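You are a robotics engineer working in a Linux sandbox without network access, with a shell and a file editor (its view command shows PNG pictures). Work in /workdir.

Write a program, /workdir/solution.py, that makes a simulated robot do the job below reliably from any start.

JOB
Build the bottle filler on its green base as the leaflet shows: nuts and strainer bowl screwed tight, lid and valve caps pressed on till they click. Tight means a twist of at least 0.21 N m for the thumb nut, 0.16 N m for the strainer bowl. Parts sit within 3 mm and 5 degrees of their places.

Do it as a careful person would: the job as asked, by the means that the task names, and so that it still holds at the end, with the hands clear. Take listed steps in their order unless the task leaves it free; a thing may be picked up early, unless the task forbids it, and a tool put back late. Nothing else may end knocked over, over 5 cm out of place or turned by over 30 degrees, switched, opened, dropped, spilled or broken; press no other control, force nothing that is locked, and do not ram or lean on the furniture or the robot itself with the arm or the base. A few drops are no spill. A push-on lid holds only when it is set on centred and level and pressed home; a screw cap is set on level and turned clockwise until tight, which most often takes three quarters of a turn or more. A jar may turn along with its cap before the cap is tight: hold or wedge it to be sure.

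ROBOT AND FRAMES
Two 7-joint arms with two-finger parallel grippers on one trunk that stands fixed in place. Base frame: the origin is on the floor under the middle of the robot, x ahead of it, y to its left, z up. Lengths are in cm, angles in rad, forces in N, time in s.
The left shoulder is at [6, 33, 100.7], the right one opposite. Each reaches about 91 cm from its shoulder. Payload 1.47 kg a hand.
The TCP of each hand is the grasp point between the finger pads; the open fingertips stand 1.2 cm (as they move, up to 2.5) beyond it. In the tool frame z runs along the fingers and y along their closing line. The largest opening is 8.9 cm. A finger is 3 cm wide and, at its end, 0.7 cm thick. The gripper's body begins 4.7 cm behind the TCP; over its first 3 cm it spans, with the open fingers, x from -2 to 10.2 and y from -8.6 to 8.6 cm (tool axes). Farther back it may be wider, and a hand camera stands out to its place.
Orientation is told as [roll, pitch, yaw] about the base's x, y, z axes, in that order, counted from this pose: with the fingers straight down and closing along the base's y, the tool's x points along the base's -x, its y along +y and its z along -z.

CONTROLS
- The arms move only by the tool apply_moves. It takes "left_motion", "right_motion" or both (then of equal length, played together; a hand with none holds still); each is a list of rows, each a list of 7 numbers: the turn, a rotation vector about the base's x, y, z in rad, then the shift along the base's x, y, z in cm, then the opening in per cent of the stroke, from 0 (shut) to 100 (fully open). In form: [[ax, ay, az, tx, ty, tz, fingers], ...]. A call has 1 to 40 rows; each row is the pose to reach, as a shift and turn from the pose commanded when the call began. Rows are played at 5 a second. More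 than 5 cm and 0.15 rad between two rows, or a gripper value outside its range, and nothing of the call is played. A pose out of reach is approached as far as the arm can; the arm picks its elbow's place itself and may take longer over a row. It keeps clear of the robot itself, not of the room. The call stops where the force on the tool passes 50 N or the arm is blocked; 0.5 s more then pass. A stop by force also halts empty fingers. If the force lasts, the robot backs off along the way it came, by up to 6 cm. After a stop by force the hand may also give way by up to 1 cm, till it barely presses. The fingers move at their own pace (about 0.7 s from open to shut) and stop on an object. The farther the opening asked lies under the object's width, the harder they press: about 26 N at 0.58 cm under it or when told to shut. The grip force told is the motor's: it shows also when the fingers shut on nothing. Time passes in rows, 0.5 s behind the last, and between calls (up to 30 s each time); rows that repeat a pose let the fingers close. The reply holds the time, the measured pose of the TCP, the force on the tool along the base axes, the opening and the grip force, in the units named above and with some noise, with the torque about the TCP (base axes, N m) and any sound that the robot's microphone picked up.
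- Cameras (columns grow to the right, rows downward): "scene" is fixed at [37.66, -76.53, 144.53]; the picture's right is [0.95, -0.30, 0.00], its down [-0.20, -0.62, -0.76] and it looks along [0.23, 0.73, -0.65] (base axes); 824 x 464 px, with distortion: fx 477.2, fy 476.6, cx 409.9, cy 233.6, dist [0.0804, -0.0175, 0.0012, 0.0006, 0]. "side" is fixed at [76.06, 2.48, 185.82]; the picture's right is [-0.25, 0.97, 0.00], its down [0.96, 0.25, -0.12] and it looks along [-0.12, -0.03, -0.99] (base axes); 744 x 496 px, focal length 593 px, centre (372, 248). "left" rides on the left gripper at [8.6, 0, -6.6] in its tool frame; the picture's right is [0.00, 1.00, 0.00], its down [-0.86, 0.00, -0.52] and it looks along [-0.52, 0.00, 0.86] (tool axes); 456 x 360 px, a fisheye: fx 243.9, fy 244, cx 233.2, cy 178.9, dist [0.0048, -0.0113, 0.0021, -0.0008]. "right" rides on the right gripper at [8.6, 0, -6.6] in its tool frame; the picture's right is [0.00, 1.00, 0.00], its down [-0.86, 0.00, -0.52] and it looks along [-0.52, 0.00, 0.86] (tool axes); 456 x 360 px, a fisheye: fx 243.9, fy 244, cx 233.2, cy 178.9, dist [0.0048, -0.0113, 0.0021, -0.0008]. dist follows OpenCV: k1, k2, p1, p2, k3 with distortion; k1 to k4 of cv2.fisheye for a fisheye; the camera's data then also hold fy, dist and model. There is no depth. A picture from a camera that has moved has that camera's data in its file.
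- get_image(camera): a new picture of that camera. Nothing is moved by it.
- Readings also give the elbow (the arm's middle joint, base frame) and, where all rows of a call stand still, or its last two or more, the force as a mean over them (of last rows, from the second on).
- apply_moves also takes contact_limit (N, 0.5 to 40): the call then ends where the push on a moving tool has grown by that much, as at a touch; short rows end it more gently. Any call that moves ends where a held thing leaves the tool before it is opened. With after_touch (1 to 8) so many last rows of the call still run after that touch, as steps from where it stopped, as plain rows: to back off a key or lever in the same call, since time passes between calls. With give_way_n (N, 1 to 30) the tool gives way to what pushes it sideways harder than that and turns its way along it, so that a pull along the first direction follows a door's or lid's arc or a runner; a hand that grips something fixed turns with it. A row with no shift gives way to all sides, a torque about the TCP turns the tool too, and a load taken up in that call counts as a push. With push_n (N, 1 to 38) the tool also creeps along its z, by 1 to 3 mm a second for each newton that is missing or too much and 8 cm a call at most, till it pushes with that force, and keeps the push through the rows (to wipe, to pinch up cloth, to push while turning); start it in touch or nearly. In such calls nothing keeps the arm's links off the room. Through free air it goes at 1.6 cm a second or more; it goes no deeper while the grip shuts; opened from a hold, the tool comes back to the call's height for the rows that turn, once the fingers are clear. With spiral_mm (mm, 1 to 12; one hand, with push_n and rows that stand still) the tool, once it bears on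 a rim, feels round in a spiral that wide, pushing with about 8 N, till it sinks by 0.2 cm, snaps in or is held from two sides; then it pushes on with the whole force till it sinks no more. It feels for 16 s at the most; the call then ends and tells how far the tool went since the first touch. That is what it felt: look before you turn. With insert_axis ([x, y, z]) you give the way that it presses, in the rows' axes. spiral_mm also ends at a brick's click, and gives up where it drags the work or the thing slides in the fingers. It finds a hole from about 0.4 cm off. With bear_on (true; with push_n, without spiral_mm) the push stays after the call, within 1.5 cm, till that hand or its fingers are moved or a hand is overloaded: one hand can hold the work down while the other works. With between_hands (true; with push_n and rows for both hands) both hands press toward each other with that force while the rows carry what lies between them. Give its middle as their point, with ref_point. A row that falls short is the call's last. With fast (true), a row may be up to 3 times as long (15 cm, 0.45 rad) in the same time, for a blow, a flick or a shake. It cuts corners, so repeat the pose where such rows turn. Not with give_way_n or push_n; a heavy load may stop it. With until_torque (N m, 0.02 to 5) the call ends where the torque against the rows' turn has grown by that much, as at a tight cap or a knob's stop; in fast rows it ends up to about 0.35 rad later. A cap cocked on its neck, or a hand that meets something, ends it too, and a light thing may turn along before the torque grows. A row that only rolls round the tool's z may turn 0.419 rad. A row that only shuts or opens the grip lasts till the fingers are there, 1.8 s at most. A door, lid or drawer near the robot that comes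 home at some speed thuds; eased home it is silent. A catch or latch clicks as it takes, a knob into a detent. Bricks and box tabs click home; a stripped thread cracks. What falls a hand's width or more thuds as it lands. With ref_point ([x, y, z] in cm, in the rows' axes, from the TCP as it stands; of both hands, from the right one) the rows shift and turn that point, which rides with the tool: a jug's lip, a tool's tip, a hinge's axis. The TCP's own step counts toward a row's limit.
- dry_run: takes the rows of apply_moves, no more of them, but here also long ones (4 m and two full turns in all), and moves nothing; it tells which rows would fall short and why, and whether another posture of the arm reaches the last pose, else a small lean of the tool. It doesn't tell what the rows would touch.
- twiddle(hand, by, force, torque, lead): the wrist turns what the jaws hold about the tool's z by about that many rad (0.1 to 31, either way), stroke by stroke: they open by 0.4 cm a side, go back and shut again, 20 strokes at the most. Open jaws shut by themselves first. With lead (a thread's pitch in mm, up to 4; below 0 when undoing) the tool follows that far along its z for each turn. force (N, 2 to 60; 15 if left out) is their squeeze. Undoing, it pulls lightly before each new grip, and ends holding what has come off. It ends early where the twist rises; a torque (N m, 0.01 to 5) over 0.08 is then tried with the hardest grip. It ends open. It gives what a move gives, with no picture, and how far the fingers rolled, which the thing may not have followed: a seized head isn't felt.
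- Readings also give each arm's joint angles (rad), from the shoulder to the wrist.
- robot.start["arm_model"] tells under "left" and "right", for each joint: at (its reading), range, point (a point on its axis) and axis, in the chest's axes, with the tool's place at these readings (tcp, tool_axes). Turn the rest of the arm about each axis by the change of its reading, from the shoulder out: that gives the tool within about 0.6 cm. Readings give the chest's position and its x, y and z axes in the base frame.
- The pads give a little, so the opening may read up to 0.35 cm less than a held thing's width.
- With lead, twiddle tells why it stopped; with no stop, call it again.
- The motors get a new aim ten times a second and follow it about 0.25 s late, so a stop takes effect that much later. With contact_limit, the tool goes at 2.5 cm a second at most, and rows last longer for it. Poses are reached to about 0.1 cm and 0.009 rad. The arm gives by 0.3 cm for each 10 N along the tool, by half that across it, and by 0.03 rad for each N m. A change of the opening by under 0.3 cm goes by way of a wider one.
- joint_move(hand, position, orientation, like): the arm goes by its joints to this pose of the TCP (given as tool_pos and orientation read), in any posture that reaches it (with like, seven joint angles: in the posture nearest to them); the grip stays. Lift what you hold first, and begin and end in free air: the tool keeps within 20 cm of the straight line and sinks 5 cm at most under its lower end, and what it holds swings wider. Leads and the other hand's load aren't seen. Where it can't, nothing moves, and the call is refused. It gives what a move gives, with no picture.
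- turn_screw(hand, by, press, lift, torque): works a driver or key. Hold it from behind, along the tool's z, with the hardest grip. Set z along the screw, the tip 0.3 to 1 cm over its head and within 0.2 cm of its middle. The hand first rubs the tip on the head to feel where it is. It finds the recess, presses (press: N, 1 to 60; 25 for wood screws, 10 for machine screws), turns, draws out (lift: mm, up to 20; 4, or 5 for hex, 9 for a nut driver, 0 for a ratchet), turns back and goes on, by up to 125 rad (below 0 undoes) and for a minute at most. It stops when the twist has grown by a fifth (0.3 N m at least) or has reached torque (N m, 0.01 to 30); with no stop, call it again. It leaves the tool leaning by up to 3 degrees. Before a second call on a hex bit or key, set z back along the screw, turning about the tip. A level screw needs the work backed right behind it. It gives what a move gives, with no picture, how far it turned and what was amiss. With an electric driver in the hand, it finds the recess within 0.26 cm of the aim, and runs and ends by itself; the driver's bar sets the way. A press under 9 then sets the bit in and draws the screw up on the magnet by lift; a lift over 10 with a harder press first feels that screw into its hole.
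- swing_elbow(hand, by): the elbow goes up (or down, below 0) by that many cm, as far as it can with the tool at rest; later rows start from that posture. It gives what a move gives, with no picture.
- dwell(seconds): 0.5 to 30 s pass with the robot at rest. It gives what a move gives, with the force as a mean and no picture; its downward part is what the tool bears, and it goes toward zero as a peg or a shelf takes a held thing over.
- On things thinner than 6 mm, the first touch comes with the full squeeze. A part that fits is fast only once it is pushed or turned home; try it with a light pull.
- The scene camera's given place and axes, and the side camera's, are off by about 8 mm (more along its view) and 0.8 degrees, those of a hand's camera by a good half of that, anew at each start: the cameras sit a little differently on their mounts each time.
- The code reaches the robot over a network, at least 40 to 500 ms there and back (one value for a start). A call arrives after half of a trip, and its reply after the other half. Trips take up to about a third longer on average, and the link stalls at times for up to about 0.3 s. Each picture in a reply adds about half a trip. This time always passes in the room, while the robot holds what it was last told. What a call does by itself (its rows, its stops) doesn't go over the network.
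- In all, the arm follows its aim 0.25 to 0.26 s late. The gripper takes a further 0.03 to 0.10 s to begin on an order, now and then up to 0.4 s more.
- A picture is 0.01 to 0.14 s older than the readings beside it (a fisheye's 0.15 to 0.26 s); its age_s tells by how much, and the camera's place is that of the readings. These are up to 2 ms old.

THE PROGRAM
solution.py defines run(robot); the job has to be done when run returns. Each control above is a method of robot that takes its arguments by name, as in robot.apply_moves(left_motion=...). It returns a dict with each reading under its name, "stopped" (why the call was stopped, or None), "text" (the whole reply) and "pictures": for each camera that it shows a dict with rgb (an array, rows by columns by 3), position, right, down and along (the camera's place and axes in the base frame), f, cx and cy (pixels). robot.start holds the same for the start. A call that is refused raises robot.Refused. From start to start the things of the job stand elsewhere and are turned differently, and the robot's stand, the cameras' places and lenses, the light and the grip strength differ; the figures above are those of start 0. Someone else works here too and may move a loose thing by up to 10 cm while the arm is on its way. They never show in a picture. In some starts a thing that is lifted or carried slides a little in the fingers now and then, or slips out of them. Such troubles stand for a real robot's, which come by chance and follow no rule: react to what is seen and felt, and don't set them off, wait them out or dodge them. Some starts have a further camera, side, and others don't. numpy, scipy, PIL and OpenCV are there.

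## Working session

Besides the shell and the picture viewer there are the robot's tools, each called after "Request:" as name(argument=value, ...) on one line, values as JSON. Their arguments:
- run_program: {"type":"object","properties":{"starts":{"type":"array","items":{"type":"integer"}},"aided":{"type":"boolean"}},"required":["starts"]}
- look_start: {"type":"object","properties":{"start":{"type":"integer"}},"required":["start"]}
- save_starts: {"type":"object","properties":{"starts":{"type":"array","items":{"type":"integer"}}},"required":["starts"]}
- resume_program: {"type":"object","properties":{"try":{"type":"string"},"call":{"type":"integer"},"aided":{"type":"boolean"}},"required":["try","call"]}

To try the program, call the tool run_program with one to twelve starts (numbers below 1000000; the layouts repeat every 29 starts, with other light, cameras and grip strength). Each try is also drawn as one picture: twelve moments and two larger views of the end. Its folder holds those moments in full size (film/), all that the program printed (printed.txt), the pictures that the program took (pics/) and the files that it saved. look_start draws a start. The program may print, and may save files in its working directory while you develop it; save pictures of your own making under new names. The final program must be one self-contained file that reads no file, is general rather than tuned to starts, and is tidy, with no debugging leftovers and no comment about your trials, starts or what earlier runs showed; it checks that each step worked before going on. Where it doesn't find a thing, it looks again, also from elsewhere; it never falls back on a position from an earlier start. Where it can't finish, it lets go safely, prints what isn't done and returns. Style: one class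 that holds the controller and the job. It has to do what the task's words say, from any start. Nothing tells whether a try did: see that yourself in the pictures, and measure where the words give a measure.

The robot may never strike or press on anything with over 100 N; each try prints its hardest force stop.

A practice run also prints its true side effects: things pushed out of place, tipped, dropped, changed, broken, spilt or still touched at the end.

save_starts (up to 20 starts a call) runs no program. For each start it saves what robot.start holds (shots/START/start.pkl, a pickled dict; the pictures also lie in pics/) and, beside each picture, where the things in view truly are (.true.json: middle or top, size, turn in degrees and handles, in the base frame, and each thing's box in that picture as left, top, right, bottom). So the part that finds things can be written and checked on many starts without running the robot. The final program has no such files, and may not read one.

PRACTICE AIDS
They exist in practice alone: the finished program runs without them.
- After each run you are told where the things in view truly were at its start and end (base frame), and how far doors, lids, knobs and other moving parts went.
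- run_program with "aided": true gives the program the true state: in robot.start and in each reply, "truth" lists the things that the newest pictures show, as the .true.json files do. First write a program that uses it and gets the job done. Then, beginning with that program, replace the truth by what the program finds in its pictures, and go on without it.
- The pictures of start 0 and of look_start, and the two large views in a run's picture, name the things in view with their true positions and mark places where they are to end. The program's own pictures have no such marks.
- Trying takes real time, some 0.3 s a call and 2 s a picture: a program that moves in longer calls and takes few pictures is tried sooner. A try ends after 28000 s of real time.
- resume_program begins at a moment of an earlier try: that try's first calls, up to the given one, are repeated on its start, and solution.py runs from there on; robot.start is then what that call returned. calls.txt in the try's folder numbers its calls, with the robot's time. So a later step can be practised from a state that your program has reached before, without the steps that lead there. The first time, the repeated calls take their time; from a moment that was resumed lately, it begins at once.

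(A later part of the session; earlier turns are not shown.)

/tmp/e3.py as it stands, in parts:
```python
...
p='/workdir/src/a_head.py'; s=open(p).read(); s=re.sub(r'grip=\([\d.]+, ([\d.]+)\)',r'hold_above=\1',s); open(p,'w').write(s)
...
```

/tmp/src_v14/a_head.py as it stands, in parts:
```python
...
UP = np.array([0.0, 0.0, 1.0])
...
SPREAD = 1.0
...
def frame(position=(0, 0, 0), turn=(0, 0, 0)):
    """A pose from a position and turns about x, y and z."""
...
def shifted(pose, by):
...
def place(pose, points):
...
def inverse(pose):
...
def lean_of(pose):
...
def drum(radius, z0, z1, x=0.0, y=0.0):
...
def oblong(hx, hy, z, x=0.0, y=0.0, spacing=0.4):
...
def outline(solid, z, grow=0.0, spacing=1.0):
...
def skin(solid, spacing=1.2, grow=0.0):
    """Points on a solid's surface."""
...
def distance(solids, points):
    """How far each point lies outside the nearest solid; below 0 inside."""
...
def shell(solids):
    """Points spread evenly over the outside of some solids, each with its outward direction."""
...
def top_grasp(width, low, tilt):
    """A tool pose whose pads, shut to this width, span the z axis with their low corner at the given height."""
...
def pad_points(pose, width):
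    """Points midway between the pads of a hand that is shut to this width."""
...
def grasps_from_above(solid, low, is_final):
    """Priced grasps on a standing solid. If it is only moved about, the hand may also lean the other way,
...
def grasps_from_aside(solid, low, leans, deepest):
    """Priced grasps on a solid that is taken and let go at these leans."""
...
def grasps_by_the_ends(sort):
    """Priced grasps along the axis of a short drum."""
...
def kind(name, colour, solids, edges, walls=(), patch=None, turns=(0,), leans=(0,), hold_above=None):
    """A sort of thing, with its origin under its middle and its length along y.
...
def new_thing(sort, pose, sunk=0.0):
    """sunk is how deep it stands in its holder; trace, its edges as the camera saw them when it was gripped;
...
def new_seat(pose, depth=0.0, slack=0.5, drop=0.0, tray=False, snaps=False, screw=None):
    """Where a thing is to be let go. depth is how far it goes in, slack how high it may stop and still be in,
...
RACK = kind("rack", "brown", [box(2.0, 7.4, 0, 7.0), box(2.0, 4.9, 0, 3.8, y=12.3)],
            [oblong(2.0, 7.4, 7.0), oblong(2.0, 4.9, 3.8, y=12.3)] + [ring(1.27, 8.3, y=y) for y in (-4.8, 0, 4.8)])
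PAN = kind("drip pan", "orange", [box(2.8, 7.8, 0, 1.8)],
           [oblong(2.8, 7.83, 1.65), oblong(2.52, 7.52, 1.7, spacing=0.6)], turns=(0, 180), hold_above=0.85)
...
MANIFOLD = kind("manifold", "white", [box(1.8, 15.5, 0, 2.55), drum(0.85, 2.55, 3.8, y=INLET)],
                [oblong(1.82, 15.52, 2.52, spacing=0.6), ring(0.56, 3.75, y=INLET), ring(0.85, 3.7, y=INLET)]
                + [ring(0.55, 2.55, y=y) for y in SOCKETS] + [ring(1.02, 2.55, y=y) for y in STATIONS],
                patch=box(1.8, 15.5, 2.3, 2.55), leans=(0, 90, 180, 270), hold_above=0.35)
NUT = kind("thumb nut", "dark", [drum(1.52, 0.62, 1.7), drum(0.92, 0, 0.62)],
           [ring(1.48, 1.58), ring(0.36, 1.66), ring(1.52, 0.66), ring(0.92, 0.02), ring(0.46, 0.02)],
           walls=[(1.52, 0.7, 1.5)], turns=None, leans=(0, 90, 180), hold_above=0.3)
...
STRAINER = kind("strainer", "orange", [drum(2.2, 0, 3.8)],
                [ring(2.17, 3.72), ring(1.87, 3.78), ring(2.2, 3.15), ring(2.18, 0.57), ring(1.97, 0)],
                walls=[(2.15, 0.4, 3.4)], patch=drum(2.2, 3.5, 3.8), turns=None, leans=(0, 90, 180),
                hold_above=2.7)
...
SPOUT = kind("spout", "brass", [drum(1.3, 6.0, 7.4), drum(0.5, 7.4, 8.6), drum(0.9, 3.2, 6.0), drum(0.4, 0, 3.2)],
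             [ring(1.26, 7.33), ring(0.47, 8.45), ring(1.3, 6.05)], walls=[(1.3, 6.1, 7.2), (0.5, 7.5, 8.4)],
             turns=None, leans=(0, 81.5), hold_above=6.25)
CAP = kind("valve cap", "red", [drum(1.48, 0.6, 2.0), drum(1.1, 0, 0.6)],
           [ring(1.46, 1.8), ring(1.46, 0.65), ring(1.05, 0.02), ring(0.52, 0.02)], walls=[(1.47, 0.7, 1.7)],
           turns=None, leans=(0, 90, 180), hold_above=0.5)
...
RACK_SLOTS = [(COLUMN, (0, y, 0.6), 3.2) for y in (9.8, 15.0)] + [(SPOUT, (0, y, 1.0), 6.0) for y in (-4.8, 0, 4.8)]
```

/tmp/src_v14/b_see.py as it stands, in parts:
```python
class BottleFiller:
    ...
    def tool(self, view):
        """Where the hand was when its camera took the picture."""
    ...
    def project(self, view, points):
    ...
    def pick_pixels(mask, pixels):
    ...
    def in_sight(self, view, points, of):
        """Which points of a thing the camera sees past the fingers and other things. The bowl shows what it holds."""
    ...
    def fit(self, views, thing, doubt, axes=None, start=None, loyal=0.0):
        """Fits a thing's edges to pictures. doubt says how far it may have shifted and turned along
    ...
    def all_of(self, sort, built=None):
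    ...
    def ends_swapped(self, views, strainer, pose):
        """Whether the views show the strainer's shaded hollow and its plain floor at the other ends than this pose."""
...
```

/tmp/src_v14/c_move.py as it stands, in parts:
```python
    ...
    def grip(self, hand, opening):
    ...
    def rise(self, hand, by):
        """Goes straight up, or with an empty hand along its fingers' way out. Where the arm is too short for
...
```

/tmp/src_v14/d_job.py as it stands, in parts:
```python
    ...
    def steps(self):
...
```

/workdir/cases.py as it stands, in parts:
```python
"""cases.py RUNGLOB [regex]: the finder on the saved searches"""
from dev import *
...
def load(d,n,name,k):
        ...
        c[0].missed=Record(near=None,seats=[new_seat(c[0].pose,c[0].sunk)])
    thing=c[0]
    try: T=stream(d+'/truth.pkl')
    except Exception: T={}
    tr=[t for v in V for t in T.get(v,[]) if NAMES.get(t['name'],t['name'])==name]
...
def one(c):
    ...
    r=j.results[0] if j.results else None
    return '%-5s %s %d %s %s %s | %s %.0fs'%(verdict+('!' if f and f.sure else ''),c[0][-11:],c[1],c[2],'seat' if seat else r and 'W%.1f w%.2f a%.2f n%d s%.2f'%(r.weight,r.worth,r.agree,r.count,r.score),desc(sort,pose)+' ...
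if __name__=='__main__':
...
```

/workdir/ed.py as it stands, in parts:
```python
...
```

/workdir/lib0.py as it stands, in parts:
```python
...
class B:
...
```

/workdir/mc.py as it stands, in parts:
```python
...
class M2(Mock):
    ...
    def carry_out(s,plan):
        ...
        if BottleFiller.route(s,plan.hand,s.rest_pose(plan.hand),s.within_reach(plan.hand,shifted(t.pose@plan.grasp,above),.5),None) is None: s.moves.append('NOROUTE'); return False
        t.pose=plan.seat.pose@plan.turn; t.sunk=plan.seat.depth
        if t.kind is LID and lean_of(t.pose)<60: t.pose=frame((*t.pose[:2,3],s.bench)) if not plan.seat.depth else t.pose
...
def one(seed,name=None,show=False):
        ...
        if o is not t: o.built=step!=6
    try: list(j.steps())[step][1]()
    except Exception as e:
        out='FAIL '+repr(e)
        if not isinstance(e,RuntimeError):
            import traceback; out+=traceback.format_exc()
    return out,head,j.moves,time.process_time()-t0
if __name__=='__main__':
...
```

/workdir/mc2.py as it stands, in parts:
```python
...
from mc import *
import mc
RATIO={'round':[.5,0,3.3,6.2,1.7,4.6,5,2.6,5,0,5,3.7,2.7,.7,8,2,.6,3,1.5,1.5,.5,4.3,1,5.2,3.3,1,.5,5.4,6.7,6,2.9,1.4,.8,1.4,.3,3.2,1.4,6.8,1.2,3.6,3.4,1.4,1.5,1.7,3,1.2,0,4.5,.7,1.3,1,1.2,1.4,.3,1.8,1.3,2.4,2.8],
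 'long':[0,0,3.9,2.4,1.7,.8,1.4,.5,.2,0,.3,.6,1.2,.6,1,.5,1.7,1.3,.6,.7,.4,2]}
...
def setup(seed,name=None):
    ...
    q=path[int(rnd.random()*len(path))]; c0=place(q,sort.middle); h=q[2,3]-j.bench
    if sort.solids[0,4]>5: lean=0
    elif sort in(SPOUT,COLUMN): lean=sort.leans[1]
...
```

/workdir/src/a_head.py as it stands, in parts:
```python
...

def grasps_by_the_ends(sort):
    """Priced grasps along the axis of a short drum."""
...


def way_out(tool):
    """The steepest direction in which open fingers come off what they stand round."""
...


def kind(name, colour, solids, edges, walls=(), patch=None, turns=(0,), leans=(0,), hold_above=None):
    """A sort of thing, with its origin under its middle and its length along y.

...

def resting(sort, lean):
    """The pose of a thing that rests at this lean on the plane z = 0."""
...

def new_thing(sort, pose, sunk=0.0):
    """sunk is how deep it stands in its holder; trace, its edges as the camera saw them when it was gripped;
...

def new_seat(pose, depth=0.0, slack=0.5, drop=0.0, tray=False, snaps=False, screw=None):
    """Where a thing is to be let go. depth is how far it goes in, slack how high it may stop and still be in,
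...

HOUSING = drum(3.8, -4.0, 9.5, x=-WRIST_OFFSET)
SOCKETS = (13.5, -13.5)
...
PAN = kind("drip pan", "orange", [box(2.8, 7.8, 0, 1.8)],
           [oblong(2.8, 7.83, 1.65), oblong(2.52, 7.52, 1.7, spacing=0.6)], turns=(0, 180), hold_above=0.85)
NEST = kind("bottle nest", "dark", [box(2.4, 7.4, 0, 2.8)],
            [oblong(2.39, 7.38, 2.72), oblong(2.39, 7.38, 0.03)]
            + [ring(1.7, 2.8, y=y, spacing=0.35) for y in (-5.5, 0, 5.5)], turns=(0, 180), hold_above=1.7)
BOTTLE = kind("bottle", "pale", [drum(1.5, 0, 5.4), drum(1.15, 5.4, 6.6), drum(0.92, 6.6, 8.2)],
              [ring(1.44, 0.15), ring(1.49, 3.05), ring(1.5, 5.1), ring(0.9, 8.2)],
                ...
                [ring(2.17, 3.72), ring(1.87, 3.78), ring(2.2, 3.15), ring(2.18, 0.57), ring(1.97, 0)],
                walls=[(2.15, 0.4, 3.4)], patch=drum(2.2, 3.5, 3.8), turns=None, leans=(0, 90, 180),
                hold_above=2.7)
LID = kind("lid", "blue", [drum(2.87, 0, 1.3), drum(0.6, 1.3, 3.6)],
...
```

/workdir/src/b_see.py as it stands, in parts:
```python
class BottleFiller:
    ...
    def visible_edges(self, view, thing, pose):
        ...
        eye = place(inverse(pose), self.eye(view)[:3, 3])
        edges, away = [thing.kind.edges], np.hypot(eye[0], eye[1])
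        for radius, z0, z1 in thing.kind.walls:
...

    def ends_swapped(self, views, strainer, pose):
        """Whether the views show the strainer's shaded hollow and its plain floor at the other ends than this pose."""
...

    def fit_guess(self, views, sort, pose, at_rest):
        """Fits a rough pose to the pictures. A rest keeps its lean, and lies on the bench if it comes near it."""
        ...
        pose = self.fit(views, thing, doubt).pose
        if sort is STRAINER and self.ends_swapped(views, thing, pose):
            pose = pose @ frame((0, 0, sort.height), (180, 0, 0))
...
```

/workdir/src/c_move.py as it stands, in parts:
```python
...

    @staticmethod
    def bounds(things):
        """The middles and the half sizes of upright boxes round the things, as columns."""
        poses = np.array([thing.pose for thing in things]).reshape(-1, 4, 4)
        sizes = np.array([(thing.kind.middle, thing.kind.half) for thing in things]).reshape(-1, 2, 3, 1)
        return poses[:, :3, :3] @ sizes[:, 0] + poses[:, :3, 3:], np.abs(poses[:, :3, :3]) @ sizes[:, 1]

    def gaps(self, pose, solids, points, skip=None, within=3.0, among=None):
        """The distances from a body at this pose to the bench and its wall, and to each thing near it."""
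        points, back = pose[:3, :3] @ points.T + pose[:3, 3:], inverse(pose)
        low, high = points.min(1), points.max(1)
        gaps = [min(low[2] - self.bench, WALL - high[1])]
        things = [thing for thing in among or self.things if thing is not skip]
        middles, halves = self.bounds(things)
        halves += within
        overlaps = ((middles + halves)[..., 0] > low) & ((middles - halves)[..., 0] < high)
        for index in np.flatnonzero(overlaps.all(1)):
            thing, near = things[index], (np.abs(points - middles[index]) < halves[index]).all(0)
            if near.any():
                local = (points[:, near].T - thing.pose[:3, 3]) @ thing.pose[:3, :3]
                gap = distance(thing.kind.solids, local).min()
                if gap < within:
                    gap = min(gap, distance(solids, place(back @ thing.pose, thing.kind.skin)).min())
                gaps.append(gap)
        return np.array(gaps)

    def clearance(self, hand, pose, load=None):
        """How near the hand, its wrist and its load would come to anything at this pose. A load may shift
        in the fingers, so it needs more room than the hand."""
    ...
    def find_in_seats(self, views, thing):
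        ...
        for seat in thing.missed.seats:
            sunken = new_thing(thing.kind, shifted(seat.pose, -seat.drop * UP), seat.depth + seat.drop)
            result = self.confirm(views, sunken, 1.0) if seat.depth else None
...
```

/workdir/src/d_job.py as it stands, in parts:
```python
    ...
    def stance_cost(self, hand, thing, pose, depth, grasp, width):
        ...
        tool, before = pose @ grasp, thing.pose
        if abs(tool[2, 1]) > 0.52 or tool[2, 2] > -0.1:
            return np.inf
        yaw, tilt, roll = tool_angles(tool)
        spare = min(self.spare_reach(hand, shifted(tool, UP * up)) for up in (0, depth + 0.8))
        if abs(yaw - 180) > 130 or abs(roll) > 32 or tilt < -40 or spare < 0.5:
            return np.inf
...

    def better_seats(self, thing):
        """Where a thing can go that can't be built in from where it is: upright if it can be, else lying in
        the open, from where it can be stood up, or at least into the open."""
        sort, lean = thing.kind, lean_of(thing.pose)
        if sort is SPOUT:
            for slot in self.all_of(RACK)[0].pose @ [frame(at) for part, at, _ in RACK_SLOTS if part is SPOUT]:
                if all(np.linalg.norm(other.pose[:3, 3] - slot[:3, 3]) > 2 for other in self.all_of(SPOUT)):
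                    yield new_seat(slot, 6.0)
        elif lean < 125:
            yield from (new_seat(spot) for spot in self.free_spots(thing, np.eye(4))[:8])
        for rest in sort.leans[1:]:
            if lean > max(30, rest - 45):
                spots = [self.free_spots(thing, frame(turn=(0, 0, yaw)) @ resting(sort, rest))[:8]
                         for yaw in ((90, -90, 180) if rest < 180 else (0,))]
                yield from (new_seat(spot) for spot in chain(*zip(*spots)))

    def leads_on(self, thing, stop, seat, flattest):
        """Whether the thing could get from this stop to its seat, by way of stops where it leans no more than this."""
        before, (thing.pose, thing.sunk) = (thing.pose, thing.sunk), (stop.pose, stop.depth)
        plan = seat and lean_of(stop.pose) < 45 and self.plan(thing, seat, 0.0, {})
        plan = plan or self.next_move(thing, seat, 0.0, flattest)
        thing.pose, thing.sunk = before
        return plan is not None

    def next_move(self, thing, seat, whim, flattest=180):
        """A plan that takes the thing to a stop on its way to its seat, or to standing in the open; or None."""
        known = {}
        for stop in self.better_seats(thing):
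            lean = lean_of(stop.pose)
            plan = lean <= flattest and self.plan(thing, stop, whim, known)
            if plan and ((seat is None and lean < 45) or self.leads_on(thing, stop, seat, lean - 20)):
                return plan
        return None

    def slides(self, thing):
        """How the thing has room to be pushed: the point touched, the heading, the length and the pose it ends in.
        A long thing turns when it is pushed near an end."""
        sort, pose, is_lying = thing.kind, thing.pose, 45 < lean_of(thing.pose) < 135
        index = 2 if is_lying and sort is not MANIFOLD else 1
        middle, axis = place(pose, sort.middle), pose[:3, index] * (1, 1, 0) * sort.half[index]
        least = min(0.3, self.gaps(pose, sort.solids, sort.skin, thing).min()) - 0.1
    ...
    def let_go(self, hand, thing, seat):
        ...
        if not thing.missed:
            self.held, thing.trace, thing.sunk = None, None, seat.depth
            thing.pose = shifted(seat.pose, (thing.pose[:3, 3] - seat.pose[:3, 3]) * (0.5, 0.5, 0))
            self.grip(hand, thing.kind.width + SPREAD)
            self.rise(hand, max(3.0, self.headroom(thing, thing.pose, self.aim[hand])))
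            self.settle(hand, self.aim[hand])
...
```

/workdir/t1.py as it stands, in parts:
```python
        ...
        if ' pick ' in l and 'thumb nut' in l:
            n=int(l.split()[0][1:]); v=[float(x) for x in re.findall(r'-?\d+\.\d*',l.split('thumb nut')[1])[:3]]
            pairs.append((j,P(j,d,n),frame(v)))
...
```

```bash
cd /workdir; export OMP_NUM_THREADS=1 OPENBLAS_NUM_THREADS=1; sed -n 135,250p src/b_see.py; cat > /tmp/p1.py <<'E'
import sys; sys.path.insert(0,'/workdir')
from cases import *
C=listing('032_start62,033_start64,034_start72,036_start83,040_start109,038_start87',' (8\d|101) drip pan$')
def one(c):
    j,thing,views,tr=load(*c); j.note=lambda *a:None
    l=[l for l in open(c[0]+'/log.txt') if l.startswith('#%d '%c[1]) and 'anyhow' in l][0]
    m=re.search(r'\[\[ *(\S+) +(\S+) +(\S+) *\] rpy \[ *(\S+) +(\S+) +(\S+?) *\]',l); v=[float(x) for x in m.groups()]; pose=frame(v[:3],v[3:])
    ims=[]; S=[]
    for vw in views:
        g=np.mgrid[-3.5:3.5:.05,-8.5:8.5:.05,1.8:1.9][...,0].transpose(1,2,0); px=j.project(vw,place(pose,g)).astype(np.float32)
        ims.append(cv2.remap(np.ascontiguousarray(vw.lens['rgb'][:,:,::-1]),px[...,0],px[...,1],1))
        pts=np.vstack([oblong(2.8-b,7.8-b,1.8) for b in (.4,.7,1,1.5)])[:,:3]
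        S.append(j.pick_pixels(vw.tone,j.project(vw,place(pose,pts))).std(0).mean())
    print(c,np.round(S,1))
    return np.hstack(ims)
with Pool(2) as p: cv2.imwrite('/workdir/v/a.png',np.vstack(p.map(one,C)))
E
python3 /tmp/p1.py
```

```text
        shown = blocked(thing.kind.solids, eye, edges[:, :3], -0.16) == 0
        return edges[shown & self.in_sight(view, place(pose, edges[:, :3]), thing)]

    def edge_profiles(self, view, edges, pose, reach):
        """The picture's contrast across each edge point, in half pixels out to reach on both sides."""
        pixels = self.project(view, place(pose, edges[:, :3]))
        along = self.project(view, place(pose, edges[:, :3] + 0.02 * edges[:, 3:])) - pixels
        along /= np.linalg.norm(along, axis=1, keepdims=True) + 1e-9
        across = along[:, ::-1] * (-1, 1)
        steps = np.arange(-2 * reach - 1, 2 * reach + 2) / 2
        tone = 0
        for side in (-1, 0, 1):
            at = ((pixels + side * along)[:, None] + across[:, None] * steps[:, None]).astype(np.float32)
            tone = tone + cv2.remap(view.tone, at[..., 0], at[..., 1], cv2.INTER_LINEAR) / 3
        return pixels, across, np.linalg.norm(tone[:, 2:] - tone[:, :-2], axis=2)

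    def match_edges(self, view, edges, pose, reach):
        """The nearest clear edge of the picture for each point: pixel, normal and whether there is one."""
        pixels, across, contrast = self.edge_profiles(view, edges, pose, reach)
        steps = np.arange(-2 * reach + 1, 2 * reach) / 2
        before, here, after = contrast[:, :-2], contrast[:, 1:-1], contrast[:, 2:]
        peaks = here * (here >= np.maximum(before, after)) * (here > 3) * np.exp(-1.4 * (steps / reach) ** 2)
        best = np.arange(len(edges)), peaks.argmax(1)
        bend = before[best] - 2 * here[best] + after[best] - 1e-9
        offset = steps[best[1]] + np.clip(0.25 * (before[best] - after[best]) / bend, -0.5, 0.5)
        return pixels + across * offset[:, None], across, peaks.max(1) > 0

    def fit(self, views, thing, doubt, axes=None, start=None, loyal=0.0):
        """Fits a thing's edges to pictures. doubt says how far it may have shifted and turned along
        the axes (the base's, at the thing's middle, unless given). Returns the pose and the share of
        its edge points that agree. A pose away from the start has to agree better by loyal."""
        start = thing.pose if start is None else start
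        axes = frame(place(start, thing.kind.solids[0, :3])) if axes is None else axes
        free = np.diag(doubt)[np.flatnonzero(doubt)]
        local = inverse(axes) @ start

        def posed(amounts):
            return axes @ nudge(amounts @ free) @ local

        def sighted(amounts):
            seen = [(view, self.visible_edges(view, thing, posed(amounts))) for view in views]
            return [(view, edges) for view, edges in seen if len(edges) >= 12]

        def gather(measure, seen, amounts, reach):
            parts = [measure(view, edges, posed(amounts), reach) for view, edges in seen]
            return [np.concatenate(part) for part in zip(*parts)]

        def slopes(seen, amounts, across):
            poses = [posed(amounts + step) for step in np.vstack([0 * amounts, 0.01 * np.eye(len(free))])]
            pixels = np.hstack([self.project(view, [place(pose, edges[:, :3]) for pose in poses])
                                for view, edges in seen])
            return ((pixels[1:] - pixels[0]) * across).sum(2).T / 0.01, pixels[0]

        def sampled(amounts):
            for scale in (1.0, 0.4, 0.15):
                seen = sighted(amounts)
                if not seen:
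                    break
                _, across, contrast = gather(self.edge_profiles, seen, amounts, 24)
                slope, _ = slopes(seen, amounts, across)
                blur = max(0.6, scale * np.median(np.linalg.norm(slope, axis=1)) / 5)
                contrast = gaussian_filter1d(contrast / (contrast + 15), 2 * blur, axis=1)
                trials = scale * self.random.normal(size=(300 * len(free), len(free)))
                trials[0] = 0
                steps = np.clip(np.rint(48 + 2 * trials @ slope.T).astype(int), 0, 96)
                score = contrast[np.arange(len(slope)), steps].mean(1) - 0.003 * ((amounts + trials) ** 2).sum(1)
                amounts = amounts + trials[score.argmax()]
            return amounts

        def refined(amounts):
            seen = sighted(amounts)
            if not seen:
                return Record(pose=start, agree=0.0, count=0)
            for reach in (3, 2, 2):
                found, across, good = gather(self.match_edges, seen, amounts, reach)
                for _ in range(3):
                    slope, pixels = slopes(seen, amounts, across)
                    miss = ((found - pixels) * across).sum(1)
                    weight = good / (1 + (miss / 0.7) ** 2)
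                    normal = slope.T @ (slope * weight[:, None]) + np.eye(len(free))
                    amounts = amounts + np.linalg.solve(normal, slope.T @ (weight * miss) - amounts)
            return Record(pose=posed(amounts), agree=np.mean(good & (np.abs(miss) < 1.1)), count=len(miss))

        near, far = refined(np.zeros(len(free))), refined(sampled(np.zeros(len(free))))
        return far if far.agree > near.agree + loyal else near

    def fit_standing(self, views, thing):
        """Fits a thing that keeps its height and its lean."""
        size, turn = max(0.35, thing.kind.solids[0, 4] / 25), 0.03 * (thing.kind.turns is not None)
        if thing.kind.width and 10 < lean_of(thing.pose) < 170:
            size, turn = 0.5, 0.1
        doubt = np.array([size, size, 0, 0, 0, turn])
        return self.fit(views, thing, doubt, start=self.fit(views, thing, doubt).pose)

    def fit_shifted(self, views, thing):
        """Fits a standing thing. A long one shows nearly the same edges when it is shifted along itself."""
        first = best = self.fit_standing(views, thing)
        for shift in np.arange(-10, 11, 1.25) if thing.kind.solids[0, 4] > 5 else ():
            other = self.fit(views, thing, np.array([0.4, 0.4, 0, 0, 0, 0.02]), start=first.pose @ frame((0, shift, 0)))
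            if other.agree > max(best.agree, first.agree + 0.04) and other.count > 0.7 * first.count:
                best = other
        return best

    def traced(self, view, thing, pose):
        """The edges that this view shows of the thing near the pose, just where it shows them."""
        edges = self.visible_edges(view, thing, pose)
        found, across, good = self.match_edges(view, edges, pose, 2)
        points, along = place(pose, edges[:, :3]), edges[:, 3:] @ pose[:3, :3].T
        sideways = np.cross(along, points - self.eye(view)[:3, 3])
        sideways /= np.linalg.norm(sideways, axis=1, keepdims=True)
        pixels = self.project(view, points)
        rate = ((self.project(view, points + 0.01 * sideways) - pixels) * across).sum(1) / 0.01
        points += sideways * (((found - pixels) * across).sum(1) / rate)[:, None]
        return np.hstack([place(inverse(thing.pose), points), along @ thing.pose[:3, :3]])[good]

    def colour_share(self, view, thing, pose):
('/workdir/runs/033_start64', 87, 'drip pan', 4) [24.1 30.1 13.1 23.2]
('/workdir/runs/036_start83', 86, 'drip pan', 4) [6.9 5.  6.2 8.1]
('/workdir/runs/040_start109', 83, 'drip pan', 4) [23.1 16.1 16.8 23.4]/tmp/p1.py:3: SyntaxWarning: invalid escape sequence '\d'
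  C=listing('032_start62,033_start64,034_start72,036_start83,040_start109,038_start87',' (8\d|101) drip pan$')
multiprocessing.pool.RemoteTraceback: 
"""
Traceback (most recent call last):
  File "/tmp/p1.py", line 7, in one
    m=re.search(r'\[\[ *(\S+) +(\S+) +(\S+) *\] rpy \[ *(\S+) +(\S+) +(\S+?) *\]',l); v=[float(x) for x in m.groups()]; pose=frame(v[:3],v[3:])
                                                                                                           ^^^^^^^^
AttributeError: 'NoneType' object has no attribute 'groups'
"""

The above exception was the direct cause of the following exception:

Traceback (most recent call last):
  File "/tmp/p1.py", line 16, in <module>
    with Pool(2) as p: cv2.imwrite('/workdir/v/a.png',np.vstack(p.map(one,C)))
                                                                ~~~~~^^^^^^^
AttributeError: 'NoneType' object has no attribute 'groups'
```

View /workdir/v/a.png

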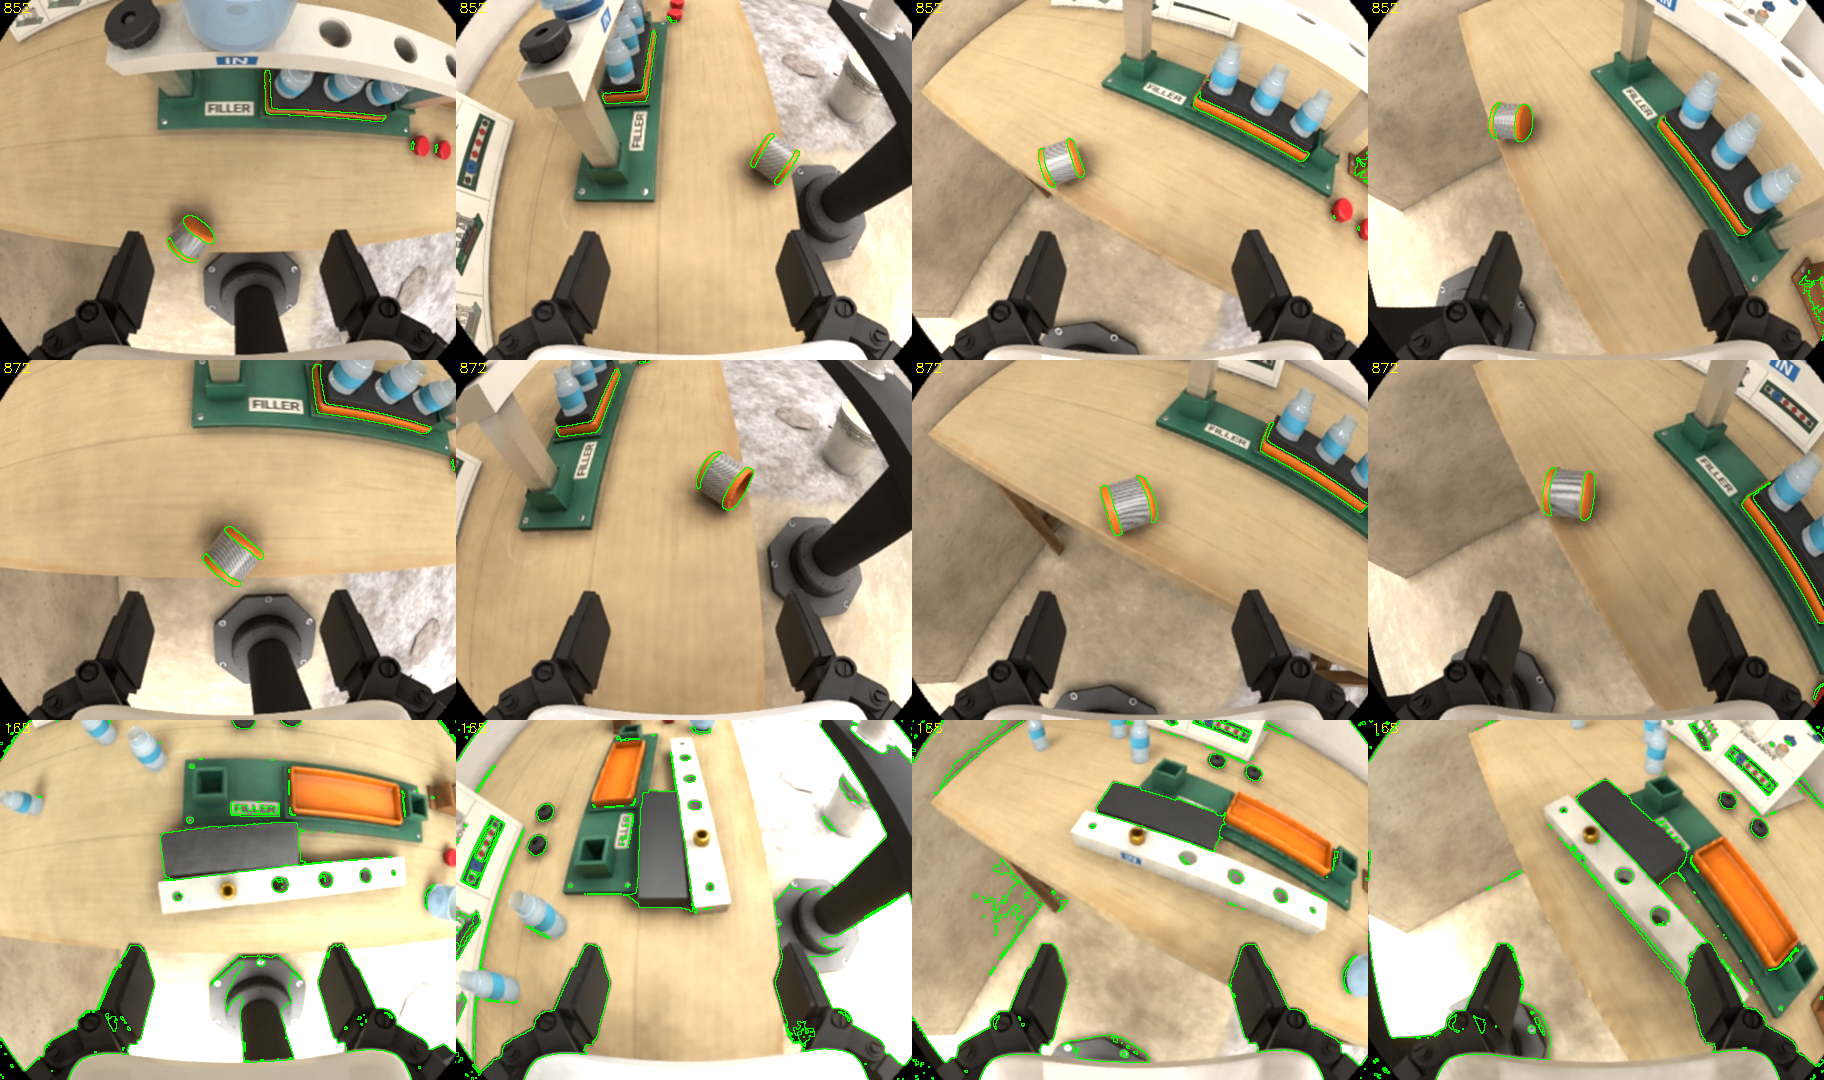

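```bash
cd /workdir; export OMP_NUM_THREADS=1 OPENBLAS_NUM_THREADS=1; cat > /tmp/p1.py <<'E'
import sys; sys.path.insert(0,'/workdir')
from cases import *
C=listing('03[2-8]*,040*',' (drip pan|bottle nest)$')
def one(c):
    j,thing,views,tr=load(*c); j.note=lambda *a:None; sort=thing.kind
    try:
        l=[l for l in open(c[0]+'/log.txt') if l.startswith('#%d '%c[1]) and 'anyhow' in l][0]
        v=[float(x) for x in re.findall(r'-?\d+\.\d*',l[l.index('[['):])[:6]]; pose=frame(v[:3],v[3:])
    except Exception: return
    S=[]
    pts=np.vstack([outline(sort.solids[0],sort.height,-b,.4) for b in (.5,.8,1.4)])
    for vw in views:
        p=place(pose,pts); p=p[j.in_sight(vw,p,thing)]
        S.append(j.pick_pixels(vw.tone,j.project(vw,p)).std(0).mean())
    A=[]
    if sort is PAN:
        e=sort.edges
        for ed in (e,np.vstack([e,oblong(2.82,7.82,.2,spacing=.6)])):
            sort.edges=ed
            for q in (pose,pose@frame((0,0,1.8),(180,0,0))):
                r=j.fit(views,new_thing(sort,q),np.array([.2,.2,.2,.02,.02,.02])); A+=[r.agree,place(r.pose,sort.middle)[2]]
        sort.edges=e
    return '%s %d %s %s %s'%(c[0][-11:],c[1],c[2],np.round(S,1),np.round(A,2))
with Pool(2) as p: print('\n'.join(filter(None,p.map(one,C))))
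E
python3 /tmp/p1.py
```

```text
032_start61 110 bottle nest [24.7 23.7 19.4 21.3] []
032_start62 86 drip pan [27.4 31.5 23.9 28.8] [ 0.39 76.77  0.85 77.36  0.38 76.67  0.53 77.11]
033_start64 87 drip pan [25.9 35.  13.4 24.6] [ 0.66 74.91  0.98 75.19  0.69 74.93  0.73 74.65]
033_start65 117 bottle nest [27.5 28.9 18.7 22.1] []
033_start66 89 drip pan [23.3 30.2  8.5 11.8] [ 0.75 74.99  0.89 75.47  0.75 75.01  0.72 75.1 ]
034_start69 103 drip pan [26.3 26.2 13.7 14.3] [ 0.86 74.87  0.95 74.48  0.85 74.87  0.83 74.78]
034_start72 81 drip pan [23.7 23.4 12.2 20.4] [ 0.65 74.84  0.97 74.9   0.66 74.78  0.73 74.53]
034_start72 100 drip pan [25.8 26.6 12.4 18.8] [ 0.74 74.9   0.89 74.91  0.72 74.88  0.66 74.58]
036_start80 81 drip pan [24.7 24.7 16.2 16.8] [ 0.87 74.85  0.89 74.76  0.86 74.83  0.83 74.84]
036_start81 107 bottle nest [19.4 26.4 14.2 22.6] []
036_start81 122 bottle nest [ nan  nan 52.1  2.5] []
036_start81 135 bottle nest [38.8 16.4 29.7 44.4] []
036_start81 154 bottle nest [nan nan nan nan] []
036_start82 109 bottle nest [20.7 23.4 20.4 24. ] []
036_start83 86 drip pan [6.7 4.1 5.8 7.7] [ 0.63 76.49  0.82 76.65  0.64 76.51  0.83 76.54]
036_start83 101 drip pan [6.5 4.  6.2 9. ] [ 0.62 76.45  0.76 76.69  0.61 76.46  0.79 76.51]
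037_start90 110 bottle nest [24.4 18.5 19.7 21.9] []
037_start90 137 bottle nest [24.2 18.1 19.  22.1] []
038_start87 86 drip pan [31.4 48.  18.7 30.5] [ 0.77 74.87  0.98 75.2   0.81 74.88  0.84 74.99]
038_start87 111 drip pan [34.3 41.1 24.6 27.7] [ 0.81 74.88  0.99 74.76  0.84 74.87  0.83 74.86]
038_start87 143 drip pan [32.7 34.  23.4 22.9] [ 0.81 74.86  0.98 74.61  0.8  74.43  0.8  74.51]
038_start93 84 drip pan [32.4 40.6 15.8 21.3] [ 0.81 74.82  0.99 74.8   0.76 74.88  0.81 74.52]
40_start105 84 drip pan [25.9 26.2 12.8 24.4] [ 0.72 74.84  0.9  75.15  0.74 74.88  0.79 74.64]
40_start105 149 bottle nest [5.9 8.2 3.2 7.6] []
40_start105 168 bottle nest [10.5 10.3  2.1  2. ] []
40_start105 186 bottle nest [ 3.6  3.5 10.  10.9] []
40_start105 203 bottle nest [3.  2.  1.2 1. ] []
40_start106 110 bottle nest [21.6 29.1 14.9 15. ] []
40_start109 83 drip pan [25.9 16.4 18.3 25.5] [ 0.87 76.49  0.98 76.39  0.87 76.5   0.85 76.58]
40_start109 135 bottle nest [24.  21.7 20.9 21.1] []
40_start109 172 bottle nest [22.8 32.5 17.3 17.9] []
```

```bash
cd /workdir; export OMP_NUM_THREADS=1 OPENBLAS_NUM_THREADS=1; python3 - <<'E'
from ed import *
# vision
between('a_head','def kind(','def resting','''def kind(name, colour, solids, edges, walls=(), under=(), patch=None, bare=(0, 0), shading=None,
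         turns=(0,), leans=(0,), hold_above=None):
    """A sort of thing, with its origin under its middle and its length along y.

    edges and walls (radius, from, to) are what a camera sees of it, and under what it sees only from below.
    patch is the solid that shows its colour as it stands; between the heights of bare it has none.
    A hollow top is more shaded than shading, the plain bottom less. turns are the yaws at which it looks
    the same (None: all) and leans those at which it can be let go. A part is built in with the fingers on
    its first solid, not lower than hold_above.
    """
    patch, outside = patch or solids[0], shell(solids)
    spacing, slack = max(0.8, max(patch[3:6]) / 6), max(0.2, patch[3] / 12, patch[4] / 40)
    points = np.vstack([skin(solid, 1.5 * spacing) for solid in solids])
    halo = np.array([outline(patch, patch[2] + side * patch[5], slack + 0.5, spacing) for side in (-1, 1)])
    return Record(name=name, colour=colour, solids=np.array(solids, float), edges=np.vstack(edges), walls=walls,
                  under=under, skin=points, middle=(points.max(0) + points.min(0)) / 2, half=np.ptp(points, axis=0) / 2,
                  height=points[:, 2].max(), shell=outside[np.digitize(outside[:, 2], bare) != 1], halo=halo,
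                  core=skin(patch, spacing, -slack), shading=shading, turns=turns, leans=leans,
                  is_bar=solids[0][4] > 5, width=hold_above and 2 * solids[0][3], hold_above=hold_above)


''')
sub('a_head',"oblong(2.52, 7.52, 1.7, spacing=0.6)], turns=(0, 180), hold_above=0.85)","oblong(2.52, 7.52, 1.7, spacing=0.6)], under=[oblong(2.82, 7.82, 0.2)],\n           shading=10, turns=(0, 180), leans=(0, 180), hold_above=0.85)")
sub('a_head',"for y in (-5.5, 0, 5.5)], turns=(0, 180), hold_above=1.7)","for y in (-5.5, 0, 5.5)],\n            shading=10, turns=(0, 180), leans=(0, 90, 180), hold_above=1.7)")
sub('a_head',"patch=drum(2.2, 3.5, 3.8), turns=None, leans=(0, 90, 180),\n                hold_above=2.7)","patch=drum(2.2, 3.5, 3.8), bare=(0.6, 3.2), shading=5, turns=None,\n                leans=(0, 90, 180), hold_above=2.7)")
sub('b_see',"edges, away = [thing.kind.edges], np.hypot(eye[0], eye[1])","edges, away = [thing.kind.edges, *(thing.kind.under if eye[2] < 0 else ())], np.hypot(eye[0], eye[1])")
sub('b_see',"if thing.kind.solids[0, 4] > 5 else ():","if thing.kind.is_bar else ():")
between('b_see','    def ends_swapped','    def fit_guess','''    def ends_swapped(self, views, thing, pose):
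        """Whether the views show the thing's shaded hollow and its plain floor at the other ends than this pose."""
        sort, votes = thing.kind, 0.0
        face = np.vstack([outline(sort.solids[0], 0, -inset, 0.3) for inset in (0.6, 0.8, 1.4)])
        for view in views:
            eye = place(inverse(pose), self.eye(view)[:3, 3]) - sort.middle
            facing = eye[2] / np.linalg.norm(eye)
            end = place(pose, face + UP * sort.height * (facing > 0))
            shown = self.in_sight(view, end, thing)
            if abs(facing) > 0.4 and shown.mean() > 0.9:
                shading = self.pick_pixels(view.tone, self.project(view, end[shown])).std(0).mean()
                votes += facing * np.log(0.01 + shading / sort.shading)
        return votes < 0

''')
sub('b_see',"if sort is STRAINER and self.ends_swapped","if sort.shading and self.ends_swapped")
# turning over
sub('a_head','''def new_thing(''','''def tipped(sort, turn):
    """The pose of a thing that is tipped up by this turn about an edge of its bottom."""
    edge = np.sign([turn[1], -turn[0], 0]) * sort.half
    return frame(edge, turn) @ frame(-edge)


def new_thing(''')
between('a_head','def new_seat','HOUSING =','''def new_seat(pose, depth=0.0, slack=0.5, drop=0.0, tray=False, snaps=False, screw=None, topples_to=None):
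    """Where a thing is to be let go. depth is how far it goes in, slack how high it may stop and still be in,
    and drop how far it sinks from there by itself. In a tray, one end may catch on the rim. screw holds the
    torque, the pitch and the length of a thread. A seat without depth is a spot on the bench."""
    return Record(pose=pose, depth=depth, slack=slack, drop=drop, tray=tray, snaps=snaps, screw=screw,
                  rest=shifted(pose, -drop * UP) if topples_to is None else topples_to)


''')
between('a_head','def grasps_by_the_ends','def way_out','''def grasps_by_the_ends(solid):
    """Priced grasps on the top and the bottom of a short solid that lies on its side."""
    _, _, middle, radius, _, half, is_round = solid
    low, holds = (max(-0.5, radius - 2.3), ((0, 0), (0, 0.8), (0, -0.8))) if is_round else (
        radius - 1.6, product((0, 20, -20, 40), [0]))
    return [(frame(middle * UP, (side, 0, 0)) @ shifted(top_grasp(2 * half, low, tilt), (by, 0, 0)),
             8 + 3 * abs(by) + abs(tilt) / 10) for (tilt, by), side in product(holds, (90, -90))]


''')
between('d_job','    @staticmethod\n    def grasps(','    @staticmethod\n    def headroom','''    @staticmethod
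    def grasps(thing, seat):
        """Tool poses in the thing's frame that suit how it rests now and how it is to rest, each with its width
        and a price, the cheapest first. A thing that has fallen over is built in only once it stands again.
        Just to get it into the open, it may also be taken by a thinner part or by its ends."""
        sort, leans, found = thing.kind, np.array([lean_of(thing.pose), lean_of(seat.pose)]), []
        end, solids, any_hold = np.eye(4), sort.solids.copy(), not seat.depth and np.ptp(leans) < 40
        if leans.max() > 45 and seat.depth and sort is not SPOUT:
            return []
        if leans.max() > 150:
            end, solids[:, 2], leans = frame((0, 0, sort.height), (180, 0, 0)), sort.height - solids[:, 2], 180 - leans
        for index, solid in enumerate(solids):
            _, y, middle, radius, _, half, _ = solid
            if index and not (any_hold and y == 0 and half > 0.65 and abs(middle - sort.middle[2]) < 5):
                continue
            if leans.max() < 45 or sort.is_bar:
                low = middle + max(0.3 - half, half - 2.2) if index or end[2, 2] < 0 else sort.hold_above
                options = grasps_from_above(solid, low, seat.depth > 0)
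            else:
                deepest = min(sort.width / 2 - 0.35 + 1.7 * np.cos(np.radians(sort.leans[1])), 1.3)
                options = grasps_from_aside(solid, 0.3 + seat.depth if leans.min() < 45 else -9.0, leans, deepest)
            found += [(end @ grasp, 2 * radius, price + 8 * bool(index)) for grasp, price in options
                      if not index or distance(solids, pad_points(grasp, 2 * radius) + (0, radius, 0)).min() > -0.02]
        if leans[0] > 45 and (sort.is_bar or (any_hold and sort in (NUT, CAP, STRAINER))):
            found += [(grasp, 2 * solids[0, 5], price) for grasp, price in grasps_by_the_ends(sort.solids[0])]
        return sorted(found, key=lambda option: option[2])

''')
sub('d_job',"        if abs(tool[2, 1]) > 0.52 or tool[2, 2] > -0.1:\n","        most_roll, least_tilt = (55, -50) if thing.kind.is_bar else (32, -40)\n        if abs(tool[2, 1]) > np.sin(np.radians(most_roll)) or tool[2, 2] > -0.1:\n")
sub('d_job',"abs(roll) > 32 or tilt < -40 or","abs(roll) > most_roll or tilt < least_tilt or")
between('d_job','    def better_seats','    def slides','''    def better_seats(self, thing):
        """Where a thing can go that can't be built in from where it is: upright if it can be, else lying in
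        the open, from where it can be stood up, or at least into the open. The hand can't turn a bar all the
        way; it is set on an edge from which it settles on its bottom."""
        sort, lean = thing.kind, lean_of(thing.pose)
        if sort is SPOUT:
            for slot in self.all_of(RACK)[0].pose @ [frame(at) for part, at, _ in RACK_SLOTS if part is SPOUT]:
                if all(np.linalg.norm(other.pose[:3, 3] - slot[:3, 3]) > 2 for other in self.all_of(SPOUT)):
                    yield new_seat(slot, 6.0)
        elif lean < 125:
            yield from (new_seat(spot) for spot in self.free_spots(thing, np.eye(4))[:8])
        if sort.is_bar and lean > 45:
            turn = np.array([72, 0, 0] if lean > 150 else [0, 40, 0])
            for spot, yaw, side in product(self.free_spots(thing, np.eye(4))[:8], (0, 180), (1, -1)):
                rest = spot @ frame(turn=(0, 0, yaw))
                yield new_seat(rest @ tipped(sort, side * turn), topples_to=rest)
        for rest in (resting(sort, each) for each in sort.leans[1:]):
            if lean > max(30, lean_of(rest) - 45):
                yaws = (0,) if lean_of(rest) > 179 else (0, 180) if sort.is_bar else (90, -90, 180)
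                spots = [self.free_spots(thing, frame(turn=(0, 0, yaw)) @ rest)[:8] for yaw in yaws]
                yield from (new_seat(spot) for spot in chain(*zip(*spots)))

    def leads_on(self, thing, stop, seat, flattest):
        """Whether the thing could get from this stop to its seat, by way of stops where it leans no more than this."""
        before, (thing.pose, thing.sunk) = (thing.pose, thing.sunk), (stop.rest, stop.depth)
        plan = seat and lean_of(stop.rest) < 45 and self.plan(thing, seat, 0.0, {})
        plan = plan or self.next_move(thing, seat, 0.0, flattest)
        thing.pose, thing.sunk = before
        return plan is not None

    def next_move(self, thing, seat, whim, flattest=180):
        """A plan that takes the thing to a stop on its way to its seat, or to standing in the open; or None."""
        known = {}
        for stop in self.better_seats(thing):
            lean = lean_of(stop.rest)
            plan = lean <= flattest and self.plan(thing, stop, whim, known)
            if plan and ((seat is None and lean < 45) or self.leads_on(thing, stop, seat, lean - 20)):
                return plan
        return None

''')
sub('d_job',"index = 2 if is_lying and sort is not MANIFOLD else 1","index = 2 if is_lying and not sort.is_bar else 1")
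sub('c_move',"sunken = new_thing(thing.kind, shifted(seat.pose, -seat.drop * UP), seat.depth + seat.drop)","sunken = new_thing(thing.kind, seat.rest, seat.depth + seat.drop)")
sub('d_job',"""            self.held, thing.trace, thing.sunk = None, None, seat.depth
""","""            width = (self.held or thing.kind).width
            self.held, thing.trace, thing.sunk = None, None, seat.depth
""")
sub('d_job',"""            self.grip(hand, thing.kind.width + SPREAD)
            self.rise(hand, max(3.0""","""            self.grip(hand, round(width + SPREAD + 0.1, 1))
            self.rise(hand, max(3.0""")
s=open('mc.py').read().replace("t.pose=plan.seat.pose@plan.turn; t.sunk","t.pose=plan.seat.rest@plan.turn; t.sunk"); open('mc.py','w').write(s)
s=open('mc2.py').read().replace("if sort.solids[0,4]>5: lean=0","if sort.solids[0,4]>5: lean=rnd.choice([l for l in sort.leans if l and (l!=180 or sort is not MANIFOLD)]) if os.environ.get('FLIP') else 0").replace("import mc\n","import mc,os,signal\ndef _to(*a): raise RuntimeError('TIMEOUT')\nsignal.signal(signal.SIGALRM,_to)\n").replace("    try: list(j.steps())[step][1]()\n    except Exception as e:\n        out='FAIL'","    signal.alarm(100)\n    try: list(j.steps())[step][1]()\n    except Exception as e:\n        out='FAIL'+' TIMEOUT'*('TIMEOUT' in str(e))").replace("    return out,head,j.moves","    signal.alarm(0)\n    return out,head,j.moves"); open('mc2.py','w').write(s)
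s=open('cases.py').read().replace("    thing=c[0]\n","    thing=c[0]\n    for st in thing.missed.seats: st.rest=shifted(st.pose,-st.drop*UP)\n"); open('cases.py','w').write(s)
E
python3 build.py; time python3 cases.py '034_start7[23],036_start83,038_start97,040*' '((469|492|852|872|891) strainer|(81|86) drip pan|(149|168|110|172) bottle nest|597 manifold)$' | cut -c1-170; for k in manifold 'drip pan' 'bottle nest'; do FLIP=1 timeout 170 python3 mc2.py 0 8 "$k" | cut -c1-250; done
```

```text
ok    034_start72 81 drip pan W5.6 w0.71 a0.64 n680 s0.95 [56.2 36.9 74.9] head 0 lean 0 sunk 0.0 |  8s
ok    034_start73 469 strainer W10.0 w0.91 a0.84 n754 s0.73 [53.6 -2.2 75.9] head -124 lean 180 sunk 0.0 |  6s
ok!   036_start83 86 drip pan W10.0 w0.91 a0.84 n619 s0.97 [70.1 -1.9 76.5] head -77 lean 180 sunk 0.0 |  11s
ok    038_start97 492 strainer W5.0 w0.70 a0.63 n871 s0.74 [62.3  9.3 75.9] head 0 lean 0 sunk 0.0 |  6s
ok!   40_start105 149 bottle nest W7.5 w0.84 a0.84 n480 s1.02 [62.5 12.3 76. ] head -2 lean 171 sunk 0.0 |  15s
ok!   40_start105 168 bottle nest W7.3 w0.82 a0.82 n480 s1.06 [62.5 12.3 75.9] head 1 lean 167 sunk 0.0 |  17s
ok!   40_start106 110 bottle nest W13.1 w0.93 a0.86 n892 s1.02 [60.1 19.6 75.4] head -162 lean 0 sunk 0.0 |  17s
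ok    40_start108 852 strainer W6.2 w0.78 a0.78 n931 s0.54 [52.3 13.9 76.2] head -39 lean 92 sunk 0.0 |  4s
ok!   40_start108 872 strainer W9.7 w0.94 a0.87 n899 s0.37 [52.3 13.9 76.2] head 140 lean 90 sunk 0.0 |  5s
ok!   40_start108 891 strainer W9.5 w0.92 a0.85 n862 s0.42 [52.3 13.9 76.2] head 140 lean 90 sunk 0.0 |  4s
ok!   40_start109 172 bottle nest W11.4 w0.89 a0.89 n856 s0.94 [61.  13.3 78.7] head -177 lean 8 sunk 0.0 |  16s
WRONG! 40_start110 597 manifold W7.2 w0.82 a0.83 n619 s0.77 [58.5 -2.2 75.7] head -6 lean 85 sunk 0.0 | {(57.4, 0.9, 75.8): 90} 8s
FAIL 1 manifold step 9 from [69.  1. 19.] to [81.6 -0.4 75.8] lean 270 head 178 gap 1.2 cpu 31 0 
FAIL 4 manifold step 9 from [67.  2. 20.] to [80.7 -0.  75.8] lean 270 head 179 gap 9.0 cpu 37 0 
FAIL 7 manifold step 9 from [69.  1. 19.] to [81.2  1.3 75.8] lean 270 head 174 gap 0.8 cpu 26 0 
ok 5 of 8 moves [3 0 4 0 1] cpu [12.37 33.06 37.18]
ok 8 of 8 moves [0 0 6 2] cpu [0.81 4.49 4.68]
ok 8 of 8 moves [0 0 5 3] cpu [ 0.77 12.47 25.5 ]
real	1m4.779s
user	1m57.417s
sys	0m3.774s
```

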